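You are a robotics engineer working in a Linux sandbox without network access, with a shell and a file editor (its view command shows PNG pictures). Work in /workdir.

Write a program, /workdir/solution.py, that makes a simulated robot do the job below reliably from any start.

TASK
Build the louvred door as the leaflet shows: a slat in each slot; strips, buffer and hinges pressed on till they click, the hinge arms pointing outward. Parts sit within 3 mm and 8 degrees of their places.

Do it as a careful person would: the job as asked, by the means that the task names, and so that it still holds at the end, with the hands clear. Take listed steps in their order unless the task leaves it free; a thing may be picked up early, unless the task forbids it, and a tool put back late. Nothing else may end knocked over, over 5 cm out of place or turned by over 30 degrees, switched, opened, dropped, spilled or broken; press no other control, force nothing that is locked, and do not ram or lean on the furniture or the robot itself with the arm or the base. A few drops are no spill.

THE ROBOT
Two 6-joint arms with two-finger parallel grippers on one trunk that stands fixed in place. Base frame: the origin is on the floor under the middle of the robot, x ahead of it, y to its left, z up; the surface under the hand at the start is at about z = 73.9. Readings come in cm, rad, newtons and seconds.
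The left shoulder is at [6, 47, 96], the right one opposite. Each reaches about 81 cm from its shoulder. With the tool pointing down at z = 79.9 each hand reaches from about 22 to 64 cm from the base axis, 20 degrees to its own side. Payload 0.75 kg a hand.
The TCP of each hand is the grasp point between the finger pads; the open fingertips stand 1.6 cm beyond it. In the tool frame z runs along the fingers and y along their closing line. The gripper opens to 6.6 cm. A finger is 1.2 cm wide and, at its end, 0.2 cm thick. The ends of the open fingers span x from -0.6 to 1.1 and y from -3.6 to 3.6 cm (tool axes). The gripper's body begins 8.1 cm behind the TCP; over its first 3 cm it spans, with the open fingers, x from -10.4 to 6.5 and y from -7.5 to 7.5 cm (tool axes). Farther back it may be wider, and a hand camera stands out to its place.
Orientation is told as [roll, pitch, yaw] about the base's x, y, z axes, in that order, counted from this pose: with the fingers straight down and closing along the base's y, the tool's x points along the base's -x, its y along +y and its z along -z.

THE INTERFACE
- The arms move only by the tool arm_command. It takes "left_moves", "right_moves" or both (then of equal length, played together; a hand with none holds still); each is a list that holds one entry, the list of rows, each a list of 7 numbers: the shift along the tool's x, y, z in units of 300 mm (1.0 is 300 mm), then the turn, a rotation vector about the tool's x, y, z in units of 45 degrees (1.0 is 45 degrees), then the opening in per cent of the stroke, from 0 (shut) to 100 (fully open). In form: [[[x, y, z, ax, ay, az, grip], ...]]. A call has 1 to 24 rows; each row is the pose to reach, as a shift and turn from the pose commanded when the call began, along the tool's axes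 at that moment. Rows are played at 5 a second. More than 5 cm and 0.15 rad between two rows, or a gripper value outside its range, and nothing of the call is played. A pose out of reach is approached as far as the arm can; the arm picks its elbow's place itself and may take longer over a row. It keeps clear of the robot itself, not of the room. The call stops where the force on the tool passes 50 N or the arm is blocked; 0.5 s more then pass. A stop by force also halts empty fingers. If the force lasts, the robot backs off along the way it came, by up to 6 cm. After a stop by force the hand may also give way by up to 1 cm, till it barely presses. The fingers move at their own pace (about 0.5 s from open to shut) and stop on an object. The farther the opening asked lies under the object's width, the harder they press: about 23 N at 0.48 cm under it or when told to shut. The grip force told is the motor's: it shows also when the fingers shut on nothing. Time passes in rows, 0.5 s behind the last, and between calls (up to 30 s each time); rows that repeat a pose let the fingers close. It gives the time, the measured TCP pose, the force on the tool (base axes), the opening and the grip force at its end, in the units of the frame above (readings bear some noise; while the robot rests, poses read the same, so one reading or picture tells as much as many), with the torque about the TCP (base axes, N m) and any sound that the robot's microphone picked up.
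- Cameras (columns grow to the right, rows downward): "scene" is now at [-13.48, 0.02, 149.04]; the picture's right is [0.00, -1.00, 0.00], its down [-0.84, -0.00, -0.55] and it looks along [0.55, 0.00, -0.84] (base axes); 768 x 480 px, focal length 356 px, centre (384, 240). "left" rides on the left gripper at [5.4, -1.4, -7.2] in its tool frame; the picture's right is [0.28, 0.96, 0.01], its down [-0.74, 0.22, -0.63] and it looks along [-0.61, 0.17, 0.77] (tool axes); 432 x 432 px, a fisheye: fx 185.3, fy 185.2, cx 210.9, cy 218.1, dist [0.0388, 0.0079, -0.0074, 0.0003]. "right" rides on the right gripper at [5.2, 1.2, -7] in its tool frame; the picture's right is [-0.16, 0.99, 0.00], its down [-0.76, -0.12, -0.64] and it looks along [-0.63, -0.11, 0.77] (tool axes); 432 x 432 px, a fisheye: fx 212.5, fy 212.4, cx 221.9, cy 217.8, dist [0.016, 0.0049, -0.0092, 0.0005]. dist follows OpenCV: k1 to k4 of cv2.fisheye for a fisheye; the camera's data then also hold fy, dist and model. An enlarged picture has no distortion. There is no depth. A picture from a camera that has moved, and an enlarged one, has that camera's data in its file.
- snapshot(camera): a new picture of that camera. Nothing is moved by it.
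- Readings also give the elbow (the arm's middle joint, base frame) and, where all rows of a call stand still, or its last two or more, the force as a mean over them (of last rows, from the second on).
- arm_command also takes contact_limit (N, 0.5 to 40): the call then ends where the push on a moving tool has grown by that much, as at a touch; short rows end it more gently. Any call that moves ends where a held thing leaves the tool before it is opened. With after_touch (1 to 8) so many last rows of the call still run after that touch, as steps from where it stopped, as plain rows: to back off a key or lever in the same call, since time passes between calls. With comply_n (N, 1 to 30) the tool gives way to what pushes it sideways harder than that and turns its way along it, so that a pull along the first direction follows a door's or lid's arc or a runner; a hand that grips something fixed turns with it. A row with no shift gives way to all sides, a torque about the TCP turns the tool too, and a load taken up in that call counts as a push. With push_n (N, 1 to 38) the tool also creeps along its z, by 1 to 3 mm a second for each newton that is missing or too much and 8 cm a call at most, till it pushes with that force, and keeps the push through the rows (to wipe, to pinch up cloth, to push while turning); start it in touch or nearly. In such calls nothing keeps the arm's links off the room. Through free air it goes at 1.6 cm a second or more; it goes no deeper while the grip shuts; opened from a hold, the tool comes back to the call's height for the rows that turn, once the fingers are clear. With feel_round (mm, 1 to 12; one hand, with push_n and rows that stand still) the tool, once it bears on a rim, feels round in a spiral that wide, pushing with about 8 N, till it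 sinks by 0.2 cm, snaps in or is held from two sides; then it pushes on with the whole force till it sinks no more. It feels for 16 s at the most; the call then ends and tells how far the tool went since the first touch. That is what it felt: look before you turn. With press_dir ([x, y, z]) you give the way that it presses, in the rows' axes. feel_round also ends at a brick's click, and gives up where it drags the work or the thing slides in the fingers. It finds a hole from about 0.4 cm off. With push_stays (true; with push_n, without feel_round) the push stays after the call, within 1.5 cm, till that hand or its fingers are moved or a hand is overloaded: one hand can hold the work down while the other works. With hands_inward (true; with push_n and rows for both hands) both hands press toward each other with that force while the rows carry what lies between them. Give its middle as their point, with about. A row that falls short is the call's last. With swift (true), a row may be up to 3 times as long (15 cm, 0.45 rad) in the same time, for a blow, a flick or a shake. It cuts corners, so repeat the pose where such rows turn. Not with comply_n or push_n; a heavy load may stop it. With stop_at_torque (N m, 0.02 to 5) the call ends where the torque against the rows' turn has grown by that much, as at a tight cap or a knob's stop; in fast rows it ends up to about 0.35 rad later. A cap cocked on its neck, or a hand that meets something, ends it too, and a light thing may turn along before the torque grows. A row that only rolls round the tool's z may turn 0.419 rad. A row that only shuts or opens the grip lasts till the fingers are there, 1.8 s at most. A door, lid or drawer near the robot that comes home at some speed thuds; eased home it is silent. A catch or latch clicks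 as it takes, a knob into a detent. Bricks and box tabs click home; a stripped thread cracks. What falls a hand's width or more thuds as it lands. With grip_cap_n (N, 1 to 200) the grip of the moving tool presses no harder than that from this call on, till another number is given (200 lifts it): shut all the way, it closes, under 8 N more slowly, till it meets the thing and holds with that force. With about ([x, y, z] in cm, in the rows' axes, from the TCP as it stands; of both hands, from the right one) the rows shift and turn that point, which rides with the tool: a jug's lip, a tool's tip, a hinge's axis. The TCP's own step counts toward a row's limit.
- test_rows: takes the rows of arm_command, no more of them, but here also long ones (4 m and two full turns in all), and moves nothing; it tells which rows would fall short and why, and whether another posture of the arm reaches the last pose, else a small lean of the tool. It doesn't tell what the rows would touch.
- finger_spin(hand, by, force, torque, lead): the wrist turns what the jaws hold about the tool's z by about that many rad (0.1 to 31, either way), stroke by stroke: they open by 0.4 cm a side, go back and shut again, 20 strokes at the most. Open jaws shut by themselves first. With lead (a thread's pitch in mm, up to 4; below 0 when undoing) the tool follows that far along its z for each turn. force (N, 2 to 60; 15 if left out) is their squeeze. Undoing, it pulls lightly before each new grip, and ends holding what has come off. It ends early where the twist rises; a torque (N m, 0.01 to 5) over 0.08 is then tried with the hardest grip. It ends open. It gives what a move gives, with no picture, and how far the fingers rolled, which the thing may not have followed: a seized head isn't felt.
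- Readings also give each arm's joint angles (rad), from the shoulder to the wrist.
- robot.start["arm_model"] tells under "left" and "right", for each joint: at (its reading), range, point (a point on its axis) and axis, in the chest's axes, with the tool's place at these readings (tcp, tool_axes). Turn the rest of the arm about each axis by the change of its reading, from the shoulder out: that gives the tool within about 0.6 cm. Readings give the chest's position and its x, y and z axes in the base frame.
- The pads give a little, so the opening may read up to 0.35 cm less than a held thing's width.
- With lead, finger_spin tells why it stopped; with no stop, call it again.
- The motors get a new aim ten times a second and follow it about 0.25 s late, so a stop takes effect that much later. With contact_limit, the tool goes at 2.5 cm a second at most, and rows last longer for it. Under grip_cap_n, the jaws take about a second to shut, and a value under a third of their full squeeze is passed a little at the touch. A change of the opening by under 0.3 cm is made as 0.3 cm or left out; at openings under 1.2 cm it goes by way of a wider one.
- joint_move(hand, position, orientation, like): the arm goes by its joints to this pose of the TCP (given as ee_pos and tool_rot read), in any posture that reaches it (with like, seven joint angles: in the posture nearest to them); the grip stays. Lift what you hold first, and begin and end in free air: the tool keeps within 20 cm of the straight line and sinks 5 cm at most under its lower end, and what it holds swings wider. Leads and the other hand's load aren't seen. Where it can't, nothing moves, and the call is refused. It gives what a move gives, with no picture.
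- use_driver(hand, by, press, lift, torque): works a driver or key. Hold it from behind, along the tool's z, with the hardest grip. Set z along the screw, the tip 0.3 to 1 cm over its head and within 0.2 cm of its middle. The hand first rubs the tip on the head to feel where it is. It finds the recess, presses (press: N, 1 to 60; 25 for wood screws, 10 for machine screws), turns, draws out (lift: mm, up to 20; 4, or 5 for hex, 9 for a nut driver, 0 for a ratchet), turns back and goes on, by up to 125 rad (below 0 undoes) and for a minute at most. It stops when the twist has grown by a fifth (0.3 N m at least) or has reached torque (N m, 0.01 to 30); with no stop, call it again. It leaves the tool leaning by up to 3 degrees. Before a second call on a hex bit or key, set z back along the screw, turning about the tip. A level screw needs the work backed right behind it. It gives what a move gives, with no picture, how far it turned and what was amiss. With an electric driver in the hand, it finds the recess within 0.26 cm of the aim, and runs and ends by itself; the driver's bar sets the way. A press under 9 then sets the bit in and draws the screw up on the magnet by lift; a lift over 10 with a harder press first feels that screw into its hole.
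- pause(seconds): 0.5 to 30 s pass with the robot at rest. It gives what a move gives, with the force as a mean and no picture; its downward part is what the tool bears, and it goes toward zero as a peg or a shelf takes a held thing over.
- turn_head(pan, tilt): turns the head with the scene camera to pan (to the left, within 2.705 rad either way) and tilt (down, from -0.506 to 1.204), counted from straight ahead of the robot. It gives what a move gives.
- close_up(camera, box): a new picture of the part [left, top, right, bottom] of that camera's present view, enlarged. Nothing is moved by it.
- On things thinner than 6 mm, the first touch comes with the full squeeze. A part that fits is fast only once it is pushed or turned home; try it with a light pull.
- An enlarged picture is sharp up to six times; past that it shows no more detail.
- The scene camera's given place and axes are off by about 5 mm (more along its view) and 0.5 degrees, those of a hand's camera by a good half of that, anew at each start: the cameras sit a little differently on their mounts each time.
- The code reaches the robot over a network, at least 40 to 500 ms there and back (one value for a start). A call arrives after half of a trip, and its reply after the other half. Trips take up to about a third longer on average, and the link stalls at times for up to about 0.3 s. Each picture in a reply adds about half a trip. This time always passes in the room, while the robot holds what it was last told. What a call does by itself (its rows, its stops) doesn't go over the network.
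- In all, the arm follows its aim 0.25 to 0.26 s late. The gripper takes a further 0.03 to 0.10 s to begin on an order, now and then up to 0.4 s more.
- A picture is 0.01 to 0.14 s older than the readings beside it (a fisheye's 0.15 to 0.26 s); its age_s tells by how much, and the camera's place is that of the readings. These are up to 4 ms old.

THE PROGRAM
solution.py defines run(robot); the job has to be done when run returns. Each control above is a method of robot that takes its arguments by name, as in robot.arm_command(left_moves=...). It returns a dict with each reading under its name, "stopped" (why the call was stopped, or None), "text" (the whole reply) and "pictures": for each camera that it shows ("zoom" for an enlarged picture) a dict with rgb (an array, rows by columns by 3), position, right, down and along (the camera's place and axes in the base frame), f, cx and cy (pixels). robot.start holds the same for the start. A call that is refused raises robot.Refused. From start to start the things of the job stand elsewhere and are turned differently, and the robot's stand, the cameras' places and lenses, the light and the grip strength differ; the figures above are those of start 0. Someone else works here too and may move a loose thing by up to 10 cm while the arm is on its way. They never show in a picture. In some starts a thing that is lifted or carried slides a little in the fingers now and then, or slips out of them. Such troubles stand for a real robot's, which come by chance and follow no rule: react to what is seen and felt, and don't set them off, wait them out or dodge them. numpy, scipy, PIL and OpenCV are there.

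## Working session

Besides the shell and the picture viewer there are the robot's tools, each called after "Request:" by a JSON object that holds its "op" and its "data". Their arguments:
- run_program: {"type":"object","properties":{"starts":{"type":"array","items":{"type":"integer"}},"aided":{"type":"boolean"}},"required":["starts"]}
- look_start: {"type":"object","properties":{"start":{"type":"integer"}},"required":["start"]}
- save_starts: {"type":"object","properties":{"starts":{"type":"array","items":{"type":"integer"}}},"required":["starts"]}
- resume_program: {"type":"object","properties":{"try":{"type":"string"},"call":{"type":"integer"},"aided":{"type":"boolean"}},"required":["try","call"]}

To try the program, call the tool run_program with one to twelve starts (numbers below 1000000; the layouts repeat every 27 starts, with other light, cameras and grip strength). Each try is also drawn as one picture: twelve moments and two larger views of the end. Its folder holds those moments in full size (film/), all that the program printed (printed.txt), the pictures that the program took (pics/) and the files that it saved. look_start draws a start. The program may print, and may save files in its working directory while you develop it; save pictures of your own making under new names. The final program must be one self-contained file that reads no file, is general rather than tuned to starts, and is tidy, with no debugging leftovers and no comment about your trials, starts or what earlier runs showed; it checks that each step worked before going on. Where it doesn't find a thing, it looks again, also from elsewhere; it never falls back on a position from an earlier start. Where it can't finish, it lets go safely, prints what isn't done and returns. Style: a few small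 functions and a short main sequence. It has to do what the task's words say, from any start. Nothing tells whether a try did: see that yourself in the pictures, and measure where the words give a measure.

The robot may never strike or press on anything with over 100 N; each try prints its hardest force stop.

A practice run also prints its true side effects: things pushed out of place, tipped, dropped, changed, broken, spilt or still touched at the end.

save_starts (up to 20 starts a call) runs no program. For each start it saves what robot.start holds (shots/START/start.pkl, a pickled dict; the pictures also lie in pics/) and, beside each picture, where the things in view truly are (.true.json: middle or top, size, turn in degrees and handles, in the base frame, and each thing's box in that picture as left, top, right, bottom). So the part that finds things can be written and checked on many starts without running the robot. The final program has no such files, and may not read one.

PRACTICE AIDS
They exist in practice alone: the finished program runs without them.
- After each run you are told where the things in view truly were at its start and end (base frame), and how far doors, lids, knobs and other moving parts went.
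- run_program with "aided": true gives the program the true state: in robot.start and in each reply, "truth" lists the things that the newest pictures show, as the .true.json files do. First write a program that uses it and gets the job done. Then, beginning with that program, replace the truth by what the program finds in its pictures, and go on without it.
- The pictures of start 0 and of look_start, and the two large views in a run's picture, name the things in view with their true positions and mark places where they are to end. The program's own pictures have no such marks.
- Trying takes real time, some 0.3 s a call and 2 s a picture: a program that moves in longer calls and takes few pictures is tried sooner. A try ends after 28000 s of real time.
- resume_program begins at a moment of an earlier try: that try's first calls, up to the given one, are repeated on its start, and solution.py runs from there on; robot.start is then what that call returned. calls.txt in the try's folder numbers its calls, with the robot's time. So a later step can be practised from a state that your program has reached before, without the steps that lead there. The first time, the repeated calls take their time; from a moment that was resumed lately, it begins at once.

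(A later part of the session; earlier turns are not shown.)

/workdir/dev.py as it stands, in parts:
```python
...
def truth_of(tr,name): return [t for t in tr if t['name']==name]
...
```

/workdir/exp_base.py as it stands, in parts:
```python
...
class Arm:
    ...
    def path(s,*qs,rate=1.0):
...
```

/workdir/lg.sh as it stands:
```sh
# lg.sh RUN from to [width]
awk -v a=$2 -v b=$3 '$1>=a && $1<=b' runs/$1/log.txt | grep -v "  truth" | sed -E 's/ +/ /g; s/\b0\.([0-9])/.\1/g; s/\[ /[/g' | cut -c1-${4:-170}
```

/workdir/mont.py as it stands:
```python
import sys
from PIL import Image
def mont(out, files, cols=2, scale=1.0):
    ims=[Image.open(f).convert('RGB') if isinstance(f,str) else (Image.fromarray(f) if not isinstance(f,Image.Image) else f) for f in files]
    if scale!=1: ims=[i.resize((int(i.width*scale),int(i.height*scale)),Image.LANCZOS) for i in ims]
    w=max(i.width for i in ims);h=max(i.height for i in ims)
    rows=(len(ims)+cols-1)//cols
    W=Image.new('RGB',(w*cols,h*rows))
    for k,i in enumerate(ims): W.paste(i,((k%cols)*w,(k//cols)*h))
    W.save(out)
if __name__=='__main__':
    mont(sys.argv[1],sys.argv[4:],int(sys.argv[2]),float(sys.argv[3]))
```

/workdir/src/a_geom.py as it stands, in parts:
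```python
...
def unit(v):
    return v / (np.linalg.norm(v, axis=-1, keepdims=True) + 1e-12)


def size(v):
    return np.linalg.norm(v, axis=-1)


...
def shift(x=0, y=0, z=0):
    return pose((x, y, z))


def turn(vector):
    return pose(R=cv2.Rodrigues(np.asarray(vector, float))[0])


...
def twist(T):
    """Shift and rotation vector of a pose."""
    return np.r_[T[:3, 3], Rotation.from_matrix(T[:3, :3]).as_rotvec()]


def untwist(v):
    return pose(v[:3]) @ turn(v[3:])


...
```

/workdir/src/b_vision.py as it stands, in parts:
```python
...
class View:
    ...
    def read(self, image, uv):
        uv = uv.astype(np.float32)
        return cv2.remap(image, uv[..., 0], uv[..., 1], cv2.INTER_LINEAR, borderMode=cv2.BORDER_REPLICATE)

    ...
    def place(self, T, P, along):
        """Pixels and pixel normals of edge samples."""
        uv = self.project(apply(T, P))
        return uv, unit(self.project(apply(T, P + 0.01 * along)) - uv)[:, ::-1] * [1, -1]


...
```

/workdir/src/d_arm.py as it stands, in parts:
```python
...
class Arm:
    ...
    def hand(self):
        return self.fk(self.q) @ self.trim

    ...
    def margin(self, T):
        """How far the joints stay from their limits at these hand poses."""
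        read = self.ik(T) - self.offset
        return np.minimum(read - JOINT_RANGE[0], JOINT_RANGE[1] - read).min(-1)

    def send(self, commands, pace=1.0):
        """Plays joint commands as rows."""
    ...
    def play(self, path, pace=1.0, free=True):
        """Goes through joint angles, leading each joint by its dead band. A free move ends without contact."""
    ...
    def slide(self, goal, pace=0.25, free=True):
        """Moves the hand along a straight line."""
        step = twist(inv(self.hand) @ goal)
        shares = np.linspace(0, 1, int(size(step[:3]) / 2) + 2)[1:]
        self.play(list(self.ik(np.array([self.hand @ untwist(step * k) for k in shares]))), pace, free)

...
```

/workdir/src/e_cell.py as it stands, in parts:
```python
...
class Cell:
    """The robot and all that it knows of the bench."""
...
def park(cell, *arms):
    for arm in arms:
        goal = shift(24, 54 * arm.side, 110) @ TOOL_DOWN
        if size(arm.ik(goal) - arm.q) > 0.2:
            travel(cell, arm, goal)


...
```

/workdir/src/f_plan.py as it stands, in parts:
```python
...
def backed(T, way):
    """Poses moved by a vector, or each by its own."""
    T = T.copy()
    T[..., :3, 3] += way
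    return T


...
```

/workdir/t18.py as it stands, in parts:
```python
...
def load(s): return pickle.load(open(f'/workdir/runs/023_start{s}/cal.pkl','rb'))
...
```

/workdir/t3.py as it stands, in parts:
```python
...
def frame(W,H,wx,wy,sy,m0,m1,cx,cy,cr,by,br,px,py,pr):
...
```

```bash
cd /workdir && cat sol_dev.py && cat > exp_app.py <<'EOF'
import sys; sys.path.insert(0,'/workdir')
from dev import *
def run(robot):
    cell=Cell(robot); arm=cell.arms[1]; park(cell,cell.arms[0]); R=np.random.default_rng(int(abs(arm.read[0])*1e3)); out=[]
    def toward(goal,share,pace=.25): arm.slide(arm.hand@untwist(share*twist(inv(arm.hand)@goal)),pace)
    n=0
    while n<14:
        goal=shift(R.uniform(35,66),R.uniform(-35,8),83)@turn([*R.normal(0,.25,2),0])@turn(Z*R.uniform(-2,2))@TOOL_DOWN
        way=Z if n%3 else unit(np.array([*R.normal(0,.5,2),1]))
        if min(arm.margin(backed(goal,d*way)) for d in(-1,4))<.05 or (n%2 and arm.ik(goal)[2]>1.1): continue
        n+=1
        for var in 'ABC':
            arm.play([arm.ik(backed(goal,4*way))+R.normal(0,.1,6)*[1,0,0,1,0,1]+[0,-.15,.15,0,0,0],arm.ik(backed(goal,3*way))]); rec=[arm.q]
            if var=='A':
                for d in (1.45,.85,.45,0): arm.slide(backed(goal,d*way)); rec.append(arm.q)
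            elif var=='B':
                for s in (.45,.45,.5,1): toward(goal,s); rec.append(arm.q)
            else:
                for s in (.45,.45,.5,1): toward(goal,s,.25 if s<.5 else .05); rec.append(arm.q)
            for d in (.4,.8): arm.slide(backed(goal,-d*way),.05 if var=='C' else .25,free=False); rec.append(arm.q)
            out.append((var,goal,way,arm.ik(goal),np.array(rec),np.array([arm.fk(q) for q in rec])))
    pickle.dump(out,open('app.pkl','wb'))
EOF
cp exp_app.py solution.py
```

```text
import sys; sys.path.insert(0,'/workdir')
import dev
def run(robot): dev.dev_run(robot)
```

Request:
{"op": "run_program", "data": {"starts": [0,1,2,3,4,5], "aided": true}}

```text
start 0: the program ran to its end; ended at 513 s after 299 calls; force stops 0; side effects: none; picture: runs/025_start0/film.png
truly, at the start (base frame, cm): door frame middle [45.3, -2.9, 76.2], turned -101.0 degrees; louvre slat middle [59.4, 41.8, 76.4], turned 0.0 degrees; louvre slat middle [58.7, 38.8, 76.4], turned 0.0 degrees; louvre slat middle [58.0, 35.8, 76.4], turned 0.0 degrees; louvre slat middle [57.3, 32.8, 76.4], turned 0.0 degrees; louvre slat middle [56.6, 29.8, 76.4], turned 0.0 degrees; louvre slat middle [56.0, 26.7, 76.4], turned 0.0 degrees; louvre slat middle [55.3, 23.7, 76.4], turned 0.0 degrees; louvre slat middle [54.6, 20.7, 76.4], turned 0.0 degrees; cover strip middle [39.6, -25.6, 74.7], turned -4.0 degrees; cover strip middle [60.8, -25.3, 74.7], turned -90.0 degrees; door hinge middle [49.0, -43.2, 75.3], turned 126.0 degrees; door hinge middle [33.1, -43.4, 76.0], turned 67.0 degrees; door buffer middle [40.3, -43.6, 74.7], turned -177.0 degrees; hinge holder middle [42.4, -34.7, 74.8], turned -97.0 degrees; slat rack middle [57.0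, 31.3, 74.9], turned -103.0 degrees
truly, at the end (base frame, cm): door frame middle [45.3, -2.9, 76.2], turned -101.0 degrees; louvre slat middle [59.4, 41.8, 76.4], turned 0.0 degrees; louvre slat middle [58.7, 38.8, 76.4], turned 0.0 degrees; louvre slat middle [58.0, 35.8, 76.4], turned 0.0 degrees; louvre slat middle [57.3, 32.8, 76.4], turned 0.0 degrees; louvre slat middle [56.6, 29.8, 76.4], turned 0.0 degrees; louvre slat middle [56.0, 26.7, 76.4], turned 0.0 degrees; louvre slat middle [55.3, 23.7, 76.4], turned 0.0 degrees; louvre slat middle [54.6, 20.7, 76.4], turned 0.0 degrees; cover strip middle [39.6, -25.6, 74.7], turned -4.0 degrees; cover strip middle [60.8, -25.3, 74.7], turned -90.0 degrees; door hinge middle [49.0, -43.2, 75.3], turned 126.0 degrees; door hinge middle [33.1, -43.4, 76.0], turned 67.0 degrees; door buffer middle [40.3, -43.6, 74.7], turned -177.0 degrees; hinge holder middle [42.4, -34.7, 74.8], turned -97.0 degrees; leaflet middle [76.7, -11.6, 87.2], turned -100.0 degrees

start 1: the program ran to its end; ended at 506 s after 300 calls; force stops 0; side effects: none; picture: runs/025_start1/film.png
truly, at the start (base frame, cm): door frame middle [39.7, 12.3, 76.3], turned 0.0 degrees; louvre slat middle [37.9, 53.0, 76.5], turned 100.0 degrees; louvre slat middle [38.4, 50.1, 76.5], turned 100.0 degrees; louvre slat middle [38.9, 47.2, 76.5], turned 100.0 degrees; louvre slat middle [39.5, 44.3, 76.5], turned 100.0 degrees; louvre slat middle [40.0, 41.4, 76.5], turned 100.0 degrees; louvre slat middle [40.5, 38.4, 76.5], turned 100.0 degrees; louvre slat middle [41.0, 35.5, 76.5], turned 100.0 degrees; louvre slat middle [41.5, 32.6, 76.5], turned 100.0 degrees; cover strip middle [43.2, -12.5, 74.9], turned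 0.0 degrees; cover strip middle [41.2, -34.8, 74.9], turned -178.0 degrees; door hinge middle [70.3, -20.5, 76.2], turned -125.0 degrees; door hinge middle [50.4, -5.0, 75.5], turned -58.0 degrees; door buffer middle [35.3, -3.2, 74.9], turned 112.0 degrees; slat rack middle [39.7, 42.8, 75.1], turned -80.0 degrees; hinge holder middle [40.9, -28.7, 75.0], turned -87.0 degrees
truly, at the end (base frame, cm): door frame middle [39.7, 12.3, 76.3], turned 0.0 degrees; louvre slat middle [37.9, 53.0, 76.5], turned 100.0 degrees; louvre slat middle [38.4, 50.1, 76.5], turned 100.0 degrees; louvre slat middle [38.9, 47.2, 76.5], turned 100.0 degrees; louvre slat middle [39.5, 44.3, 76.5], turned 100.0 degrees; louvre slat middle [40.0, 41.4, 76.5], turned 100.0 degrees; louvre slat middle [40.5, 38.4, 76.5], turned 100.0 degrees; louvre slat middle [41.0, 35.5, 76.5], turned 100.0 degrees; louvre slat middle [41.5, 32.6, 76.5], turned 100.0 degrees; cover strip middle [43.2, -12.5, 74.9], turned 0.0 degrees; cover strip middle [41.2, -34.8, 74.9], turned -178.0 degrees; door hinge middle [70.3, -20.5, 76.2], turned -125.0 degrees; door hinge middle [50.4, -5.0, 75.5], turned -58.0 degrees; door buffer middle [35.3, -3.2, 74.9], turned 112.0 degrees; hinge holder middle [40.9, -28.7, 75.0], turned -87.0 degrees; leaflet middle [71.4, 11.0, 88.1], turned -95.0 degrees

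start 2: the program ran to its end; ended at 529 s after 300 calls; force stops 0; side effects: none; picture: runs/025_start2/film.png
truly, at the start (base frame, cm): door frame middle [44.5, -3.1, 77.3], turned -87.0 degrees; louvre slat middle [31.9, 42.9, 77.5], turned 122.0 degrees; louvre slat middle [33.6, 40.1, 77.5], turned 122.0 degrees; louvre slat middle [35.3, 37.4, 77.5], turned 122.0 degrees; louvre slat middle [37.0, 34.7, 77.5], turned 122.0 degrees; louvre slat middle [38.7, 32.0, 77.5], turned 122.0 degrees; louvre slat middle [40.4, 29.3, 77.5], turned 122.0 degrees; louvre slat middle [42.1, 26.5, 77.5], turned 122.0 degrees; louvre slat middle [43.8, 23.8, 77.5], turned 122.0 degrees; cover strip middle [47.5, -26.1, 75.8], turned 0.0 degrees; cover strip middle [45.9, -45.7, 75.8], turned -1.0 degrees; door hinge middle [69.5, -34.6, 77.1], turned -86.0 degrees; door hinge middle [51.2, -31.3, 76.4], turned -94.0 degrees; door buffer middle [33.8, -30.8, 75.7], turned 35.0 degrees; slat rack middle [37.9, 33.3, 76.0], turned -58.0 degrees; hinge holder middle [46.8, -37.3, 75.8], turned -86.0 degrees
truly, at the end (base frame, cm): door frame middle [44.5, -3.1, 77.3], turned -87.0 degrees; louvre slat middle [31.9, 42.9, 77.5], turned 122.0 degrees; louvre slat middle [33.6, 40.1, 77.5], turned 122.0 degrees; louvre slat middle [35.3, 37.4, 77.5], turned 122.0 degrees; louvre slat middle [37.0, 34.7, 77.5], turned 122.0 degrees; louvre slat middle [38.7, 32.0, 77.5], turned 122.0 degrees; louvre slat middle [40.4, 29.3, 77.5], turned 122.0 degrees; louvre slat middle [42.1, 26.5, 77.5], turned 122.0 degrees; louvre slat middle [43.8, 23.8, 77.5], turned 122.0 degrees; cover strip middle [47.5, -26.1, 75.8], turned 0.0 degrees; cover strip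 middle [45.9, -45.7, 75.8], turned -1.0 degrees; door hinge middle [72.1, -26.5, 76.3], turned -74.0 degrees; door hinge middle [51.2, -31.3, 76.4], turned -94.0 degrees; door buffer middle [33.8, -30.8, 75.7], turned 35.0 degrees; hinge holder middle [46.8, -37.3, 75.8], turned -86.0 degrees; corner post middle [29.9, 75.6, 82.2], turned -73.0 degrees

start 3: the program crashed; ended at 198 s after 114 calls; force stops 1, the hardest at 50 N; side effects: louvre door leaflet is still touched; picture: runs/025_start3/film.png
truly, at the start (base frame, cm): door frame middle [38.6, 0.6, 77.0], turned -16.0 degrees; louvre slat middle [36.1, 35.6, 77.2], turned 81.0 degrees; louvre slat middle [37.4, 33.1, 77.2], turned 81.0 degrees; louvre slat middle [38.7, 30.6, 77.2], turned 81.0 degrees; louvre slat middle [39.9, 28.1, 77.2], turned 81.0 degrees; louvre slat middle [41.2, 25.6, 77.2], turned 81.0 degrees; louvre slat middle [42.4, 23.1, 77.2], turned 81.0 degrees; louvre slat middle [43.7, 20.5, 77.2], turned 81.0 degrees; louvre slat middle [45.0, 18.0, 77.2], turned 81.0 degrees; cover strip middle [32.3, -19.9, 75.7], turned -10.0 degrees; cover strip middle [32.1, -27.4, 75.7], turned -21.0 degrees; door hinge middle [39.4, -45.4, 76.9], turned -50.0 degrees; door hinge middle [49.0, -40.9, 76.9], turned -166.0 degrees; door buffer middle [35.4, -15.2, 75.7], turned -98.0 degrees; hinge holder middle [29.0, -37.2, 75.7], turned -99.0 degrees; slat rack middle [40.5, 26.8, 75.9], turned -63.0 degrees
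truly, at the end (base frame, cm): door frame middle [38.6, 0.6, 77.0], turned -16.0 degrees; louvre slat middle [36.1, 35.6, 77.2], turned 81.0 degrees; louvre slat middle [37.4, 33.1, 77.2], turned 81.0 degrees; louvre slat middle [38.7, 30.6, 77.2], turned 81.0 degrees; louvre slat middle [39.9, 28.1, 77.2], turned 81.0 degrees; louvre slat middle [41.2, 25.6, 77.2], turned 81.0 degrees; louvre slat middle [42.4, 23.1, 77.2], turned 81.0 degrees; louvre slat middle [43.7, 20.5, 77.2], turned 81.0 degrees; louvre slat middle [45.0, 18.0, 77.2], turned 81.0 degrees; cover strip middle [32.3, -19.9, 75.7], turned -10.0 degrees; cover strip middle [32.1, -27.4, 75.7], turned -21.0 degrees; door hinge middle [39.4, -45.4, 76.9], turned -50.0 degrees; door hinge middle [49.0, -40.9, 76.9], turned -166.0 degrees; door buffer middle [35.4, -15.2, 75.7], turned -98.0 degrees; leaflet middle [72.0, -13.1, 89.1], turned -92.0 degrees; hinge holder middle [29.0, -37.2, 75.7], turned -99.0 degrees
   0    TEXT ['stopped in row 3 (right hand): the force on the tool passed its limit at 50 N (the readings are from after the stop); the commanded pose is now the measured one'] []
Traceback (most recent call last):
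  File "solution.py", line 20, in run
    for d in (.4,.8): arm.slide(backed(goal,-d*way),.05 if var=='C' else .25,free=False); rec.append(arm.q)
                      ~~~~~~~~~^^^^^^^^^^^^^^^^^^^^^^^^^^^^^^^^^^^^^^^^^^^^^^^^^^^^^^^^^
  File "/workdir/src/d_arm.py", line 122, in slide
    self.play(list(self.ik(np.array([self.hand @ untwist(step * k) for k in shares]))), pace, free)
    ~~~~~~~~~^^^^^^^^^^^^^^^^^^^^^^^^^^^^^^^^^^^^^^^^^^^^^^^^^^^^^^^^^^^^^^^^^^^^^^^^^^^^^^^^^^^^^^
  File "/workdir/src/d_arm.py", line 114, in play
    self.send(commands + commands[-1:], pace)
    ~~~~~~~~~^^^^^^^^^^^^^^^^^^^^^^^^^^^^^^^^
  File "/workdir/src/d_arm.py", line 102, in send
    raise Failed(f"the {self.name} arm stopped: {self.reply['stopped']}")
dev.Failed: the right arm stopped: stopped in row 3 (right hand): the force on the tool passed its limit at 50 N (the readings are from after the stop); the commanded pose is now the measured one

start 4: the program ran to its end; ended at 495 s after 301 calls; force stops 0; side effects: none; picture: runs/025_start4/film.png
truly, at the start (base frame, cm): door frame middle [41.4, -1.5, 77.1], turned 7.0 degrees; louvre slat middle [23.5, 42.1, 77.3], turned 101.0 degrees; louvre slat middle [25.4, 40.0, 77.3], turned 101.0 degrees; louvre slat middle [27.4, 37.8, 77.3], turned 101.0 degrees; louvre slat middle [29.3, 35.7, 77.3], turned 101.0 degrees; louvre slat middle [31.3, 33.5, 77.3], turned 101.0 degrees; louvre slat middle [33.2, 31.4, 77.3], turned 101.0 degrees; louvre slat middle [35.2, 29.2, 77.3], turned 101.0 degrees; louvre slat middle [37.1, 27.1, 77.3], turned 101.0 degrees; cover strip middle [43.3, -21.1, 75.7], turned 12.0 degrees; cover strip middle [45.1, -28.9, 75.7], turned -172.0 degrees; door hinge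 middle [64.9, -23.2, 76.9], turned -87.0 degrees; door hinge middle [40.2, -46.4, 76.9], turned 109.0 degrees; door buffer middle [67.9, -38.5, 75.7], turned -17.0 degrees; hinge holder middle [46.8, -36.2, 75.8], turned -79.0 degrees; slat rack middle [30.3, 34.6, 75.9], turned -48.0 degrees
truly, at the end (base frame, cm): door frame middle [41.4, -1.5, 77.1], turned 7.0 degrees; louvre slat middle [23.5, 42.1, 77.3], turned 101.0 degrees; louvre slat middle [25.4, 40.0, 77.3], turned 101.0 degrees; louvre slat middle [27.4, 37.8, 77.3], turned 101.0 degrees; louvre slat middle [29.3, 35.7, 77.3], turned 101.0 degrees; louvre slat middle [31.3, 33.5, 77.3], turned 101.0 degrees; louvre slat middle [33.2, 31.4, 77.3], turned 101.0 degrees; louvre slat middle [35.2, 29.2, 77.3], turned 101.0 degrees; louvre slat middle [37.1, 27.1, 77.3], turned 101.0 degrees; cover strip middle [43.3, -21.1, 75.7], turned 12.0 degrees; cover strip middle [45.1, -28.9, 75.7], turned -172.0 degrees; door hinge middle [64.9, -23.2, 76.9], turned -87.0 degrees; door hinge middle [40.2, -46.4, 76.9], turned 109.0 degrees; door buffer middle [67.9, -38.5, 75.7], turned -17.0 degrees; hinge holder middle [46.8, -36.2, 75.8], turned -79.0 degrees; board rest middle [29.7, 61.0, 75.6], turned -93.0 degrees

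start 5: the program ran to its end; ended at 447 s after 299 calls; force stops 0; side effects: none; picture: runs/025_start5/film.png
truly, at the start (base frame, cm): door frame middle [41.3, 8.8, 76.3], turned -175.0 degrees; louvre slat middle [45.5, 56.3, 76.5], turned 105.0 degrees; louvre slat middle [46.3, 53.5, 76.5], turned 105.0 degrees; louvre slat middle [47.0, 50.8, 76.5], turned 105.0 degrees; louvre slat middle [47.8, 48.1, 76.5], turned 105.0 degrees; louvre slat middle [48.5, 45.3, 76.5], turned 105.0 degrees; louvre slat middle [49.2, 42.6, 76.5], turned 105.0 degrees; louvre slat middle [50.0, 39.9, 76.5], turned 105.0 degrees; louvre slat middle [50.7, 37.1, 76.5], turned 105.0 degrees; cover strip middle [53.9, -9.9, 75.0], turned -174.0 degrees; cover strip middle [49.8, -14.9, 75.0], turned 4.0 degrees; door hinge middle [49.2, -23.1, 76.7], turned -86.0 degrees; door hinge middle [51.0, -31.9, 76.2], turned 137.0 degrees; door buffer middle [66.8, -22.8, 75.0], turned 30.0 degrees; slat rack middle [48.1, 46.7, 75.2], turned -75.0 degrees; hinge holder middle [44.9, -23.4, 75.0], turned -86.0 degrees
truly, at the end (base frame, cm): door frame middle [41.3, 8.8, 76.3], turned -175.0 degrees; louvre slat middle [45.5, 56.3, 76.5], turned 105.0 degrees; louvre slat middle [46.3, 53.5, 76.5], turned 105.0 degrees; louvre slat middle [47.0, 50.8, 76.5], turned 105.0 degrees; louvre slat middle [47.8, 48.1, 76.5], turned 105.0 degrees; louvre slat middle [48.5, 45.3, 76.5], turned 105.0 degrees; louvre slat middle [49.2, 42.6, 76.5], turned 105.0 degrees; louvre slat middle [50.0, 39.9, 76.5], turned 105.0 degrees; louvre slat middle [50.7, 37.1, 76.5], turned 105.0 degrees; cover strip middle [53.9, -9.9, 75.0], turned -174.0 degrees; cover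 strip middle [49.8, -14.9, 75.0], turned 4.0 degrees; door hinge middle [49.2, -23.1, 76.7], turned -86.0 degrees; door hinge middle [51.0, -31.9, 76.2], turned 137.0 degrees; door buffer middle [60.9, -17.5, 75.0], turned 50.0 degrees; hinge holder middle [44.9, -23.4, 75.0], turned -86.0 degrees; leg plate middle [62.4, -60.2, 76.1], turned -82.0 degrees
```

```bash
cd /workdir && cat > t27.py <<'EOF'
from dev import *
rows=[r for f in glob.glob(f'runs/{sys.argv[1]}_start*/app.pkl') for r in pickle.load(open(f,'rb'))]
def lat(T,goal,way):
    d=T[:3,3]-goal[:3,3]; return size(d-way*(d@way))
for lo,hi in((0,.8),(.8,1.15),(1.15,3)):
  for var in sorted({r[0] for r in rows}):
    R=[r for r in rows if r[0]==var and lo<r[3][2]<hi]
    e=np.array([[lat(T,r[1],r[2]) for T in r[5]] for r in R])
    print(lo,var,len(R),'mean',e.mean(0).round(2),'q90',np.quantile(e,.9,0).round(2))
for var in sorted({r[0] for r in rows}):
    print(var,'joint rms at mouth',np.sqrt(np.mean([(r[4][-3]-r[3])**2 for r in rows if r[0]==var],0)).round(4)*1000)
R=sorted([r for r in rows if r[0]==sys.argv[2]],key=lambda r:-lat(r[5][-3],r[1],r[2]))
for r in R[:4]:
    print(r[3].round(2),round(lat(r[5][-3],r[1],r[2]),2)); print(((r[4]-r[3])*1000).round().astype(int).T)
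EOF
python t27.py 025 B
```

```text
0 A 9 mean [0.4  0.28 0.15 0.16 0.17 0.23 0.23] q90 [0.7  0.42 0.23 0.23 0.28 0.33 0.36]
0 B 9 mean [0.36 0.23 0.14 0.16 0.17 0.11 0.14] q90 [0.61 0.37 0.23 0.24 0.27 0.15 0.22]
0 C 9 mean [0.34 0.13 0.16 0.14 0.19 0.09 0.16] q90 [0.58 0.25 0.26 0.19 0.3  0.15 0.33]
0.8 A 39 mean [0.36 0.26 0.13 0.12 0.1  0.13 0.11] q90 [0.59 0.48 0.22 0.18 0.15 0.21 0.19]
0.8 B 39 mean [0.32 0.17 0.12 0.12 0.14 0.11 0.12] q90 [0.5  0.24 0.21 0.24 0.25 0.17 0.18]
0.8 C 39 mean [0.31 0.15 0.12 0.11 0.13 0.11 0.13] q90 [0.54 0.26 0.21 0.2  0.26 0.19 0.19]
1.15 A 22 mean [0.27 0.21 0.1  0.11 0.08 0.12 0.1 ] q90 [0.46 0.34 0.15 0.25 0.16 0.22 0.2 ]
1.15 B 22 mean [0.2  0.12 0.11 0.1  0.13 0.09 0.09] q90 [0.34 0.22 0.27 0.15 0.23 0.14 0.15]
1.15 C 22 mean [0.25 0.13 0.12 0.11 0.11 0.13 0.11] q90 [0.5  0.25 0.19 0.18 0.18 0.21 0.18]
A joint rms at mouth [1.7 3.1 6.6 4.1 5.2 5.5]
B joint rms at mouth [2.3 3.8 6.3 4.6 5.3 5.2]
C joint rms at mouth [2.2 3.8 7.2 3.6 6.1 4.6]
[0.43 0.87 1.07 0.28 0.71 1.12] 0.53
[[-11   3   3   3  -7   5   1]
 [-77 -47 -26 -14   1  14  22]
 [ 58  39  21  13  -7  -8 -15]
 [ -7  -7  -5   4  -5  -5   0]
 [ 19   9   9   5   3  -4  -4]
 [  9   6   2  -5   9   7  -3]]
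[0.25 0.87 0.96 0.15 1.27 1.36] 0.42
[[  3   3   3   3  -4   0   0]
 [-35 -22 -18  -6   5   5   5]
 [-28 -18   3   3 -16  10  10]
 [ -2   1   1   1  -2   1   1]
 [ 58  33   9  14   4 -17 -23]
 [ 11   2  -3   2   4   0  -2]]
[ 0.64  0.81  1.08 -0.03  1.11 -0.31] 0.38
[[  5  -2  -3  -3   9  -5  -5]
 [-43 -24 -12  -5   2   4  11]
 [-29 -14 -14  -8  -3  13   7]
 [  2   4   9  -2  -7   5   5]
 [ 64  29  24  10   5 -16 -15]
 [ -1  -6  -6   1   8  -8  -5]]
[0.46 1.13 0.52 0.21 1.9  1.08] 0.34
[[  38   16   10    7   -2   -5   -9]
 [-106  -50  -17   11    8   11   15]
 [ 138   63   16  -27    1  -10  -27]
 [  19   12    0    0    2    2    2]
 [ -44  -22   -1   20   -2    3    8]
 [  34   18    8    8    3    1   -3]]
```

```bash
cd /workdir && cat > exp_app.py <<'EOF'
import sys; sys.path.insert(0,'/workdir')
from dev import *
MODE=dict(track=False,k=np.ones(6),dither=False)
def play(self, path, pace=1.0, free=True):
    commands = []; DB=DEAD_BAND*MODE['k']; before=self.read
    for a, b in zip([self.q, *path], path):
        way = np.where(np.abs(b - a) > 0.002, np.sign(b - a), self.way)
        if np.any(way != self.way):
            commands.append(([self.command] + commands)[-1] + (way - self.way) * DB)
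        commands.append(b - self.offset - SAG + way * DB)
        self.way = way
    if MODE['dither'] and free:
        c=commands[-1]-self.way*DB
        commands+=[c+np.sign(self.way+1e-9)*DB*a for a in(-1.8,-1.8,1.6,1.6,-1.4,-1.4,1.2,1.2,-1,-1,.8,.8,-.6,-.6,0)]; self.way=np.zeros(6); pace=1
    self.send(commands + commands[-1:], pace)
    if free:
        if MODE['track']: self.way=np.where(np.abs(self.read-before)>.0015,self.way,((self.command-self.read+SAG)/DB).clip(-1,1))
        self.command = self.read - SAG + self.way * DB
Arm.play=play
def run(robot):
    cell=Cell(robot); arm=cell.arms[1]; park(cell,cell.arms[0]); R=np.random.default_rng(int(abs(arm.read[0])*1e3)); out=[]
    def toward(goal,share,pace=.25): arm.slide(arm.hand@untwist(share*twist(inv(arm.hand)@goal)),pace)
    def lat(): d=arm.hand[:3,3]-goal[:3,3]; return size(d-way*(d@way))
    n=0
    while n<12:
        goal=shift(R.uniform(35,57),R.uniform(-35,14),85)@turn([*R.normal(0,.25,2),0])@turn(Z*R.uniform(-2,2))@TOOL_DOWN
        way=Z if n%3 else unit(np.array([*R.normal(0,.5,2),1]))
        if min(arm.margin(backed(goal,d*way)) for d in(-1,4))<.05 or (n%2 and arm.ik(goal)[2]>.9): continue
        n+=1
        for var in 'ADEFGH':
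            MODE.update(track=var in 'DEFH',k=np.array([.5,1,1,.5,.5,.5]) if var in 'EF' else np.array([.3,.7,.7,.3,.3,.3]) if var=='H' else np.ones(6),dither=False)
            arm.play([arm.ik(backed(goal,4*way))+R.normal(0,.1,6)*[1,0,0,1,0,1]+[0,-.15,.15,0,0,0],arm.ik(backed(goal,3*way))]); rec=[arm.q]
            MODE['dither']=var=='G'
            for d in (1.45,.85,.45,0): arm.slide(backed(goal,d*way)); rec.append(arm.q)
            for _ in range(3*(var in 'FH')):
                if lat()>.1: arm.slide(goal); rec[-1]=arm.q
            for d in (.4,.8): arm.slide(backed(goal,-d*way),.1,free=False); rec.append(arm.q)
            out.append((var,goal,way,arm.ik(goal),np.array(rec),np.array([arm.fk(q) for q in rec])))
        pickle.dump(out,open('app.pkl','wb'))
EOF
cp exp_app.py solution.py
```

```text
(no output)
```

Request:
{"op": "run_program", "data": {"starts": [1,4,6], "aided": true}}

```text
start 1: the program ran to its end; ended at 1010 s after 531 calls; force stops 0; side effects: none; picture: runs/026_start1/film.png
truly, at the start (base frame, cm): door frame middle [39.7, 12.3, 76.3], turned 0.0 degrees; louvre slat middle [37.9, 53.0, 76.5], turned 100.0 degrees; louvre slat middle [38.4, 50.1, 76.5], turned 100.0 degrees; louvre slat middle [38.9, 47.2, 76.5], turned 100.0 degrees; louvre slat middle [39.5, 44.3, 76.5], turned 100.0 degrees; louvre slat middle [40.0, 41.4, 76.5], turned 100.0 degrees; louvre slat middle [40.5, 38.4, 76.5], turned 100.0 degrees; louvre slat middle [41.0, 35.5, 76.5], turned 100.0 degrees; louvre slat middle [41.5, 32.6, 76.5], turned 100.0 degrees; cover strip middle [43.2, -12.5, 74.9], turned 0.0 degrees; cover strip middle [41.2, -34.8, 74.9], turned -178.0 degrees; door hinge middle [70.3, -20.5, 76.2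], turned -125.0 degrees; door hinge middle [50.4, -5.0, 75.5], turned -58.0 degrees; door buffer middle [35.3, -3.2, 74.9], turned 112.0 degrees; slat rack middle [39.7, 42.8, 75.1], turned -80.0 degrees; hinge holder middle [40.9, -28.7, 75.0], turned -87.0 degrees
truly, at the end (base frame, cm): door frame middle [39.7, 12.3, 76.3], turned 0.0 degrees; louvre slat middle [37.9, 53.0, 76.5], turned 100.0 degrees; louvre slat middle [38.4, 50.1, 76.5], turned 100.0 degrees; louvre slat middle [38.9, 47.2, 76.5], turned 100.0 degrees; louvre slat middle [39.5, 44.3, 76.5], turned 100.0 degrees; louvre slat middle [40.0, 41.4, 76.5], turned 100.0 degrees; louvre slat middle [40.5, 38.4, 76.5], turned 100.0 degrees; louvre slat middle [41.0, 35.5, 76.5], turned 100.0 degrees; louvre slat middle [41.5, 32.6, 76.5], turned 100.0 degrees; cover strip middle [43.2, -12.5, 74.9], turned 0.0 degrees; cover strip middle [41.2, -34.8, 74.9], turned -178.0 degrees; door hinge middle [70.3, -20.5, 76.2], turned -125.0 degrees; door hinge middle [50.4, -5.0, 75.5], turned -58.0 degrees; door buffer middle [35.3, -3.2, 74.9], turned 112.0 degrees; hinge holder middle [40.9, -28.7, 75.0], turned -87.0 degrees; leaflet middle [71.4, 11.0, 88.1], turned -95.0 degrees

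start 4: the program ran to its end; ended at 980 s after 531 calls; force stops 0; side effects: none; picture: runs/026_start4/film.png
truly, at the start (base frame, cm): door frame middle [41.4, -1.5, 77.1], turned 7.0 degrees; louvre slat middle [23.5, 42.1, 77.3], turned 101.0 degrees; louvre slat middle [25.4, 40.0, 77.3], turned 101.0 degrees; louvre slat middle [27.4, 37.8, 77.3], turned 101.0 degrees; louvre slat middle [29.3, 35.7, 77.3], turned 101.0 degrees; louvre slat middle [31.3, 33.5, 77.3], turned 101.0 degrees; louvre slat middle [33.2, 31.4, 77.3], turned 101.0 degrees; louvre slat middle [35.2, 29.2, 77.3], turned 101.0 degrees; louvre slat middle [37.1, 27.1, 77.3], turned 101.0 degrees; cover strip middle [43.3, -21.1, 75.7], turned 12.0 degrees; cover strip middle [45.1, -28.9, 75.7], turned -172.0 degrees; door hinge middle [64.9, -23.2, 76.9], turned -87.0 degrees; door hinge middle [40.2, -46.4, 76.9], turned 109.0 degrees; door buffer middle [67.9, -38.5, 75.7], turned -17.0 degrees; hinge holder middle [46.8, -36.2, 75.8], turned -79.0 degrees; slat rack middle [30.3, 34.6, 75.9], turned -48.0 degrees
truly, at the end (base frame, cm): door frame middle [48.3, -4.4, 77.1], turned 7.0 degrees; louvre slat middle [23.5, 42.1, 77.3], turned 101.0 degrees; louvre slat middle [25.4, 40.0, 77.3], turned 101.0 degrees; louvre slat middle [27.4, 37.8, 77.3], turned 101.0 degrees; louvre slat middle [29.3, 35.7, 77.3], turned 101.0 degrees; louvre slat middle [31.3, 33.5, 77.3], turned 101.0 degrees; louvre slat middle [33.2, 31.4, 77.3], turned 101.0 degrees; louvre slat middle [35.2, 29.2, 77.3], turned 101.0 degrees; louvre slat middle [37.1, 27.1, 77.3], turned 101.0 degrees; cover strip middle [43.3, -21.1, 75.7], turned 12.0 degrees; cover strip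 middle [45.1, -28.9, 75.7], turned -172.0 degrees; door hinge middle [64.9, -23.2, 76.9], turned -87.0 degrees; door hinge middle [40.2, -46.4, 76.9], turned 109.0 degrees; door buffer middle [67.9, -38.5, 75.7], turned -17.0 degrees; hinge holder middle [46.8, -36.2, 75.8], turned -79.0 degrees; board rest middle [29.7, 61.0, 75.6], turned -93.0 degrees

start 6: the program ran to its end; ended at 936 s after 532 calls; force stops 0; side effects: none; picture: runs/026_start6/film.png
truly, at the start (base frame, cm): door frame middle [38.4, -6.8, 76.6], turned -80.0 degrees; louvre slat middle [37.8, 40.9, 76.8], turned 101.0 degrees; louvre slat middle [38.4, 37.8, 76.8], turned 101.0 degrees; louvre slat middle [39.0, 34.7, 76.8], turned 101.0 degrees; louvre slat middle [39.6, 31.6, 76.8], turned 101.0 degrees; louvre slat middle [40.3, 28.5, 76.8], turned 101.0 degrees; louvre slat middle [40.9, 25.4, 76.8], turned 101.0 degrees; louvre slat middle [41.5, 22.3, 76.8], turned 101.0 degrees; louvre slat middle [42.1, 19.1, 76.8], turned 101.0 degrees; cover strip middle [50.4, -27.2, 75.2], turned 10.0 degrees; cover strip middle [50.6, -48.6, 75.2], turned 11.0 degrees; door hinge middle [64.9, -35.8, 75.8], turned 2.0 degrees; door hinge middle [66.8, -29.3, 76.5], turned 77.0 degrees; door buffer middle [53.3, -32.9, 75.1], turned -57.0 degrees; hinge holder middle [48.7, -41.7, 75.2], turned -78.0 degrees; slat rack middle [39.9, 30.0, 75.4], turned -79.0 degrees
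truly, at the end (base frame, cm): door frame middle [38.4, -6.8, 76.6], turned -80.0 degrees; louvre slat middle [37.8, 40.9, 76.8], turned 101.0 degrees; louvre slat middle [38.4, 37.8, 76.8], turned 101.0 degrees; louvre slat middle [39.0, 34.7, 76.8], turned 101.0 degrees; louvre slat middle [39.6, 31.6, 76.8], turned 101.0 degrees; louvre slat middle [40.3, 28.5, 76.8], turned 101.0 degrees; louvre slat middle [40.9, 25.4, 76.8], turned 101.0 degrees; louvre slat middle [41.5, 22.3, 76.8], turned 101.0 degrees; louvre slat middle [42.1, 19.1, 76.8], turned 101.0 degrees; cover strip middle [50.4, -27.2, 75.2], turned 10.0 degrees; cover strip middle [50.6, -48.6, 75.2], turned 11.0 degrees; door hinge middle [64.9, -35.8, 75.8], turned 2.0 degrees; door hinge middle [66.8, -29.3, 76.5], turned 77.0 degrees; door buffer middle [53.3, -32.9, 75.1], turned -57.0 degrees; corner post middle [19.5, 71.1, 81.5], turned -66.0 degrees; cupboard top middle [24.9, 59.4, 77.5], turned -165.0 degrees
```

```bash
cd /workdir && python t27.py 026 E | head -45
```

```text
0 A 9 mean [0.43 0.35 0.3  0.2  0.16 0.15 0.15] q90 [0.74 0.57 0.48 0.26 0.28 0.29 0.28]
0 D 9 mean [0.27 0.31 0.23 0.2  0.19 0.17 0.12] q90 [0.4  0.44 0.33 0.3  0.28 0.25 0.21]
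0 E 9 mean [0.31 0.24 0.15 0.18 0.12 0.13 0.18] q90 [0.59 0.43 0.2  0.23 0.19 0.18 0.31]
0 F 9 mean [0.3  0.25 0.25 0.2  0.13 0.15 0.17] q90 [0.43 0.44 0.34 0.29 0.31 0.29 0.27]
0 G 9 mean [0.26 0.31 0.25 0.31 0.28 0.27 0.21] q90 [0.48 0.45 0.41 0.75 0.4  0.45 0.3 ]
0 H 9 mean [0.38 0.24 0.16 0.13 0.14 0.21 0.18] q90 [0.6  0.33 0.23 0.21 0.21 0.33 0.31]
0.8 A 10 mean [0.32 0.27 0.16 0.18 0.09 0.18 0.17] q90 [0.56 0.46 0.37 0.32 0.21 0.28 0.26]
0.8 D 10 mean [0.36 0.21 0.15 0.14 0.16 0.17 0.2 ] q90 [0.63 0.38 0.23 0.22 0.27 0.31 0.26]
0.8 E 10 mean [0.28 0.18 0.17 0.13 0.11 0.12 0.15] q90 [0.48 0.32 0.25 0.25 0.19 0.18 0.25]
0.8 F 10 mean [0.23 0.16 0.13 0.13 0.06 0.1  0.12] q90 [0.31 0.22 0.22 0.19 0.07 0.23 0.21]
0.8 G 10 mean [0.44 0.43 0.18 0.17 0.17 0.17 0.16] q90 [0.7  0.67 0.33 0.28 0.24 0.3  0.25]
0.8 H 10 mean [0.29 0.16 0.19 0.16 0.07 0.13 0.14] q90 [0.38 0.23 0.34 0.27 0.09 0.24 0.24]
1.15 A 17 mean [0.24 0.18 0.11 0.12 0.1  0.12 0.12] q90 [0.39 0.29 0.22 0.19 0.19 0.19 0.2 ]
1.15 D 17 mean [0.25 0.21 0.14 0.11 0.1  0.12 0.11] q90 [0.38 0.33 0.25 0.15 0.16 0.22 0.17]
1.15 E 17 mean [0.25 0.17 0.12 0.09 0.08 0.1  0.09] q90 [0.5  0.24 0.22 0.17 0.13 0.19 0.15]
1.15 F 17 mean [0.23 0.15 0.13 0.1  0.06 0.11 0.11] q90 [0.38 0.31 0.21 0.18 0.09 0.17 0.18]
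1.15 G 17 mean [0.22 0.23 0.15 0.17 0.18 0.1  0.11] q90 [0.35 0.35 0.24 0.25 0.29 0.2  0.19]
1.15 H 17 mean [0.23 0.18 0.13 0.11 0.05 0.09 0.11] q90 [0.44 0.28 0.23 0.2  0.09 0.17 0.2 ]
A joint rms at mouth [2.3 4.4 7.9 4.7 5.5 5.6]
D joint rms at mouth [2.  3.7 8.9 3.  5.4 3.9]
E joint rms at mouth [1.6 4.3 7.2 2.4 6.1 3.8]
F joint rms at mouth [1.3 4.7 8.1 3.7 6.9 5.7]
G joint rms at mouth [ 2.5  7.4 11.4  2.7  8.2  4.6]
H joint rms at mouth [1.4 3.1 7.1 3.2 5.7 3.8]
[ 0.73  1.06  0.52 -0.    1.46  1.06] 0.29
[[  13    6    4    2   -5   -3   -3]
 [-110  -63  -26   -4   -2   23   28]
 [ 128   83   27  -10   16  -36  -41]
 [  -4   -2   -2   -1    6   -1   -1]
 [ -21  -20    0   14   -7   17    1]
 [  14    2    2    2   -2    0    0]]
[ 1.    0.91  0.82  0.08  1.36 -0.58] 0.21
[[  8  -4  -4  -2   0   1   3]
 [-18 -11 -11  -8   8   8   8]
 [-68 -24 -10   0  -3 -10   0]
 [ -6  -4   3   3   3  -6  -6]
 [ 85  42  16   0   9   3 -18]
 [ 11   4  -3  -1   3  -1  -1]]
[ 0.9   0.89  0.86 -0.06  1.39  1.98] 0.19
[[-11  -9  -6  -1   3   3   3]
 [-33 -21  -2  -3  -3  -2   4]
 [-39 -11 -11  -6   3   5   5]
 [  3  -4  -1   3  -1  -1  -1]
 [ 63  24  31   5  -5  -9 -14]
 [-22  -8  -6   1   2   2   2]]
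```

```bash
cd /workdir && for s in 0 1 2 3 4 5 6 7 8 9; do echo -n "$s: "; grep -h " learn " runs/022_start$s/log.txt | awk '{printf "%s ",$4}'; grep -h " mount " runs/022_start$s/log.txt | awk '{printf "m%s ",$3}'; echo; done; ls runs/022_start4 | grep -v "jpg\|pkl"; cat > t28.py <<'EOF'
from dev import *
for s in range(10):
    fs=sorted(glob.glob(f'runs/022_start{s}/cell*.pkl'),key=lambda f:int(f.split('cell')[1][:-4]))
    P=np.array([pickle.load(open(f,'rb')).frame.place[:2,3] for f in (fs[0],fs[-1])])
    tr=json.load(open(glob.glob(f'/workdir/shots/{s}/pics/*scene.true.json')[0]))['things']
    print(s,truth_of(tr,'door frame')[0]['centre'],P.round(1).tolist())
EOF
python t28.py
```

```text
0: 0.95 0.89 0.85 0.87 0.76 0.86 0.84 0.84 0.86 0.83 0.9 0.89 0.91 
1: 0.88 0.87 0.89 0.88 0.87 0.78 0.78 0.75 0.8 0.79 0.79 0.8 0.8 
2: 0.94 0.68 0.72 0.85 0.77 0.86 0.81 0.78 0.77 0.71 0.75 0.75 0.77 
3: 0.85 0.86 0.85 0.87 0.84 0.78 0.83 0.76 0.74 0.77 0.75 0.71 0.82 
4: 0.86 0.77 0.83 0.76 0.82 0.82 0.79 0.83 0.71 0.81 0.74 0.77 0.82 
5: 0.87 0.82 0.88 0.87 0.84 0.86 0.84 0.88 0.8 0.85 0.85 0.9 0.84 
6: 0.95 0.74 0.8 0.87 0.78 0.8 0.8 0.86 0.83 0.85 0.77 0.82 0.76 
7: 0.93 0.87 0.79 0.81 0.79 0.75 0.85 0.8 0.82 0.83 0.84 0.79 0.79 
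8: 0.95 0.83 0.79 0.78 0.72 0.7 0.8 0.81 0.79 0.8 0.8 0.77 0.72 
9: 0.95 0.8 0.81 0.81 0.83 0.85 0.87 0.79 0.76 0.8 0.81 0.79 0.78 
calls.txt
film
film.png
log.txt
pics
printed.txt
solution.py
0 [45.3, -2.9, 76.2] [[45.4, -3.0], [45.8, -3.0]]
1 [39.7, 12.3, 76.3] [[39.8, 12.2], [40.0, 13.9]]
2 [44.5, -3.1, 77.3] [[44.8, -2.9], [44.8, -2.9]]
3 [38.6, 0.6, 77.0] [[39.0, 0.8], [38.9, 0.9]]
4 [41.4, -1.5, 77.1] [[41.7, -1.3], [41.9, -1.0]]
5 [41.3, 8.8, 76.3] [[41.6, 8.6], [41.7, 8.4]]
6 [38.4, -6.8, 76.6] [[38.2, -7.4], [38.2, -7.4]]
7 [38.5, 1.7, 76.7] [[38.3, 2.0], [38.9, 2.7]]
8 [41.6, -1.0, 76.3] [[41.5, -0.7], [42.3, -0.9]]
9 [47.0, -8.0, 76.9] [[47.3, -8.6], [47.1, -8.5]]
```

```bash
cd /workdir && ls runs/026_start4/film | head -20; python - <<'EOF'
from PIL import Image
im=Image.open('/workdir/runs/026_start4/film.png'); print(im.size); im.thumbnail((1000,1000)); im.save('/workdir/v.png')
EOF
```

```text
00_0s.png
01_37s.png
02_77s.png
03_114s.png
04_164s.png
05_229s.png
06_352s.png
07_487s.png
08_635s.png
09_746s.png
10_874s.png
11_980s.png
(1280, 1000)
```

View /workdir/v.png

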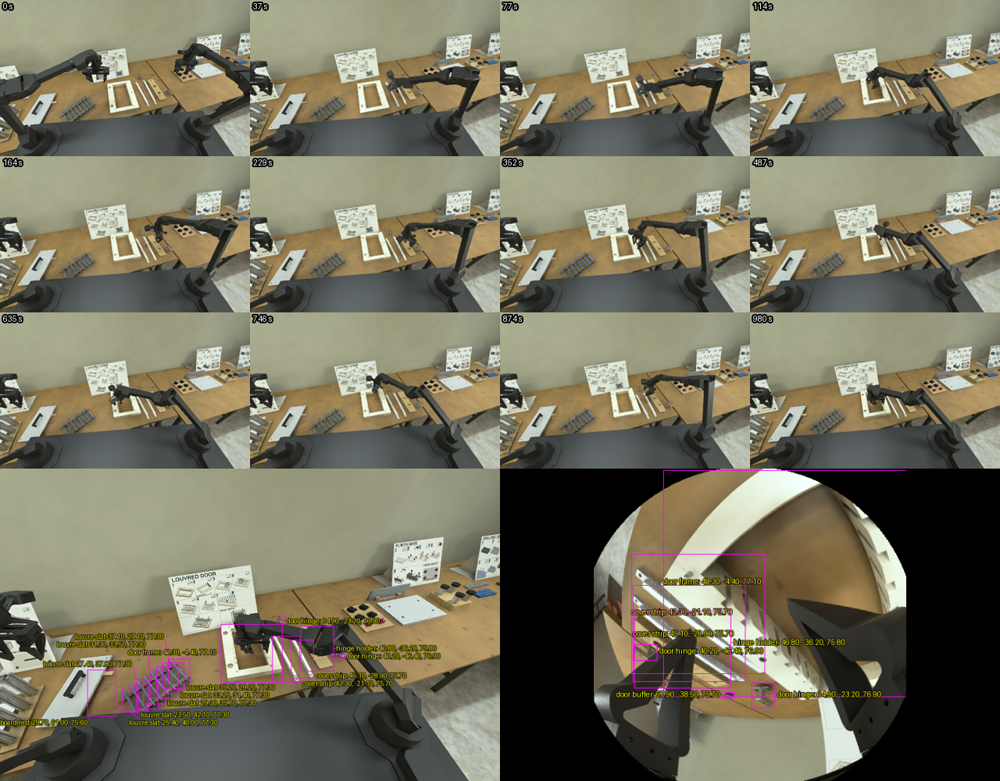

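```bash
cd /workdir; sh lg.sh 022_start1 425 570 110 | grep "err 1\.[0-4]\|rel .9\|misfit\|swap\|pick " | head -40
```

```text
 430 err 1.34 [-.234 .059 .179 -.005 -.01 -.002]
 431 rel .9 [.089 -.176 .584 -.001 -.004 .003] [-2.5 -2. 1.4]
 436 misfit .71 [-.035 -.205 .641 .002 .01 -.002]
 447 err 1.34 [-.034 -.124 -.315 .007 .001 -.003]
 448 rel .9 [.024 -.206 .834 -.005 -.003 -.002] [-11.4 -23.5 2.1]
 453 misfit .68 [-.023 -.205 .559 -.005 .007 -.003]
 464 err 1.34 [.134 .184 .006 -.004 .004 .006]
 465 rel .9 [.016 .076 1.341 -0. .001 -.002] [-12. -22.8 6.2]
 470 misfit 1.39 [-.021 .17 1.284 .006 .016 -.002]
 481 err 1.34 [.203 .039 .036 -.006 .002 .006]
 482 rel .9 [.025 -.082 .488 -.004 -.001 -.003] [14.2 30.5 -4.1]
 487 misfit .67 [-.044 -.228 .53 -.006 .002 -.001]
 511 err 1.34 [.117 -.046 -.371 -.003 .003 -.004]
 512 rel .9 [-.203 .195 1.461 .011 .014 .002] [8.8 20.2 9.6]
 517 misfit 1.43 [.057 .2 1.298 .007 .019 -.002]
 528 err 1.34 [.086 .075 -.128 -.004 .003 0. ]
 529 rel .9 [.062 -.08 1.084 .002 -.001 -.002] [-12.3 -25.2 1.8]
 534 misfit .81 [-.03 -.24 .618 -.01 .002 -.002]
 545 err 1.34 [-.055 .01 -.077 -.002 .003 -.006]
 546 rel .9 [-.237 .125 1.448 .003 .012 -.005] [-11.1 -20.1 4.5]
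 551 misfit 1.5 [-.156 .318 1.323 .008 .018 -.007]
 562 err 1.34 [-.111 -.04 -.109 -0. -.007 -.002]
 563 rel .9 [-.277 .158 1.521 .008 .011 .002] [6.9 16.2 -3.1]
 568 misfit 1.61 [-.274 .461 1.34 .012 .016 -.002]
```

```bash
cd /workdir && for s in 0 1 3 4 5 7 8 9; do awk -v s=$s '/=====/{c=$3} /look in/{t="in"} /look seated/{t="SEAT"} /misfit/&&c=="strip"{gsub(/[\[\]]/,""); printf "%s(%.2f %.2f %.2f) ",t,$4,$5,$6} END{print " <",s}' runs/022_start$s/log.txt | sed 's/0\././g'; done; sh lg.sh 022_start1 420 436 200 | grep look; python mont.py v.png 1 0.45 runs/022_start1/f0436_in.jpg
```

```text
in(.01 .04 .26) SEAT(-.00 .01 .04) in(-.06 -.04 .28) SEAT(.04 .01 .07)  < 0
in(-.04 -.20 .64) in(-.02 -.20 .56) in(-.02 .17 1.28) in(-.04 -.23 .53) in(.06 .20 1.30) in(-.03 -.24 .62) in(-.16 .32 1.32) in(-.27 .46 1.34) in(-.15 -.00 .53) in(.01 -.07 .30) SEAT(-.04 .06 .14) in(-.01 .11 .19) SEAT(.01 -.01 .08)  < 1
in(.01 .05 .30) SEAT(-.03 .05 .10) in(.02 .02 .15) SEAT(.01 .01 .09)  < 3
in(.20 -.11 1.05) in(.05 -.02 .35) SEAT(.04 .05 .06) in(.29 -.04 1.06) in(-.04 -.02 .41) SEAT(-.07 -.01 .20)  < 4
in(-.01 -.03 .36) SEAT(-.06 .04 -.02) in(.07 -.00 .21) SEAT(.05 .04 -.08)  < 5
in(.02 .01 .22) SEAT(-.02 .00 .04) in(.01 .04 .35) SEAT(-.00 -.01 .03)  < 7
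in(.05 .01 .37) SEAT(.06 .01 -.03) in(-.22 -.18 .97) in(.02 .02 .17) SEAT(.03 .01 .04)  < 8
in(-.11 .01 .35) SEAT(-.06 .02 -.03) in(.07 -.05 .58) in(-.09 .02 .21) SEAT(.04 -.01 .08)  < 9
 424 look hover [.74] 102/135 87/117 w70 | 137/162 297/322 w83 like .42 [-.13 .05 -.16 .01 .01 0. ] [-.02 -0. -0. 0. 0. 0. ]
 429 look hover [.76] 101/133 92/119 w70 | 137/159 299/320 w85 like .49 [-.13 .05 -.12 .01 -.01 -0. ] [-.01 -0. 0. 0. 0. 0. ]
 436 look in [.74] 103/139 86/114 w65 | 101/116 292/312 w86 like .48 [.01 .04 -.01 .01 -.01 0. ] [.16 .2 .01 -0. 0. .01]
```

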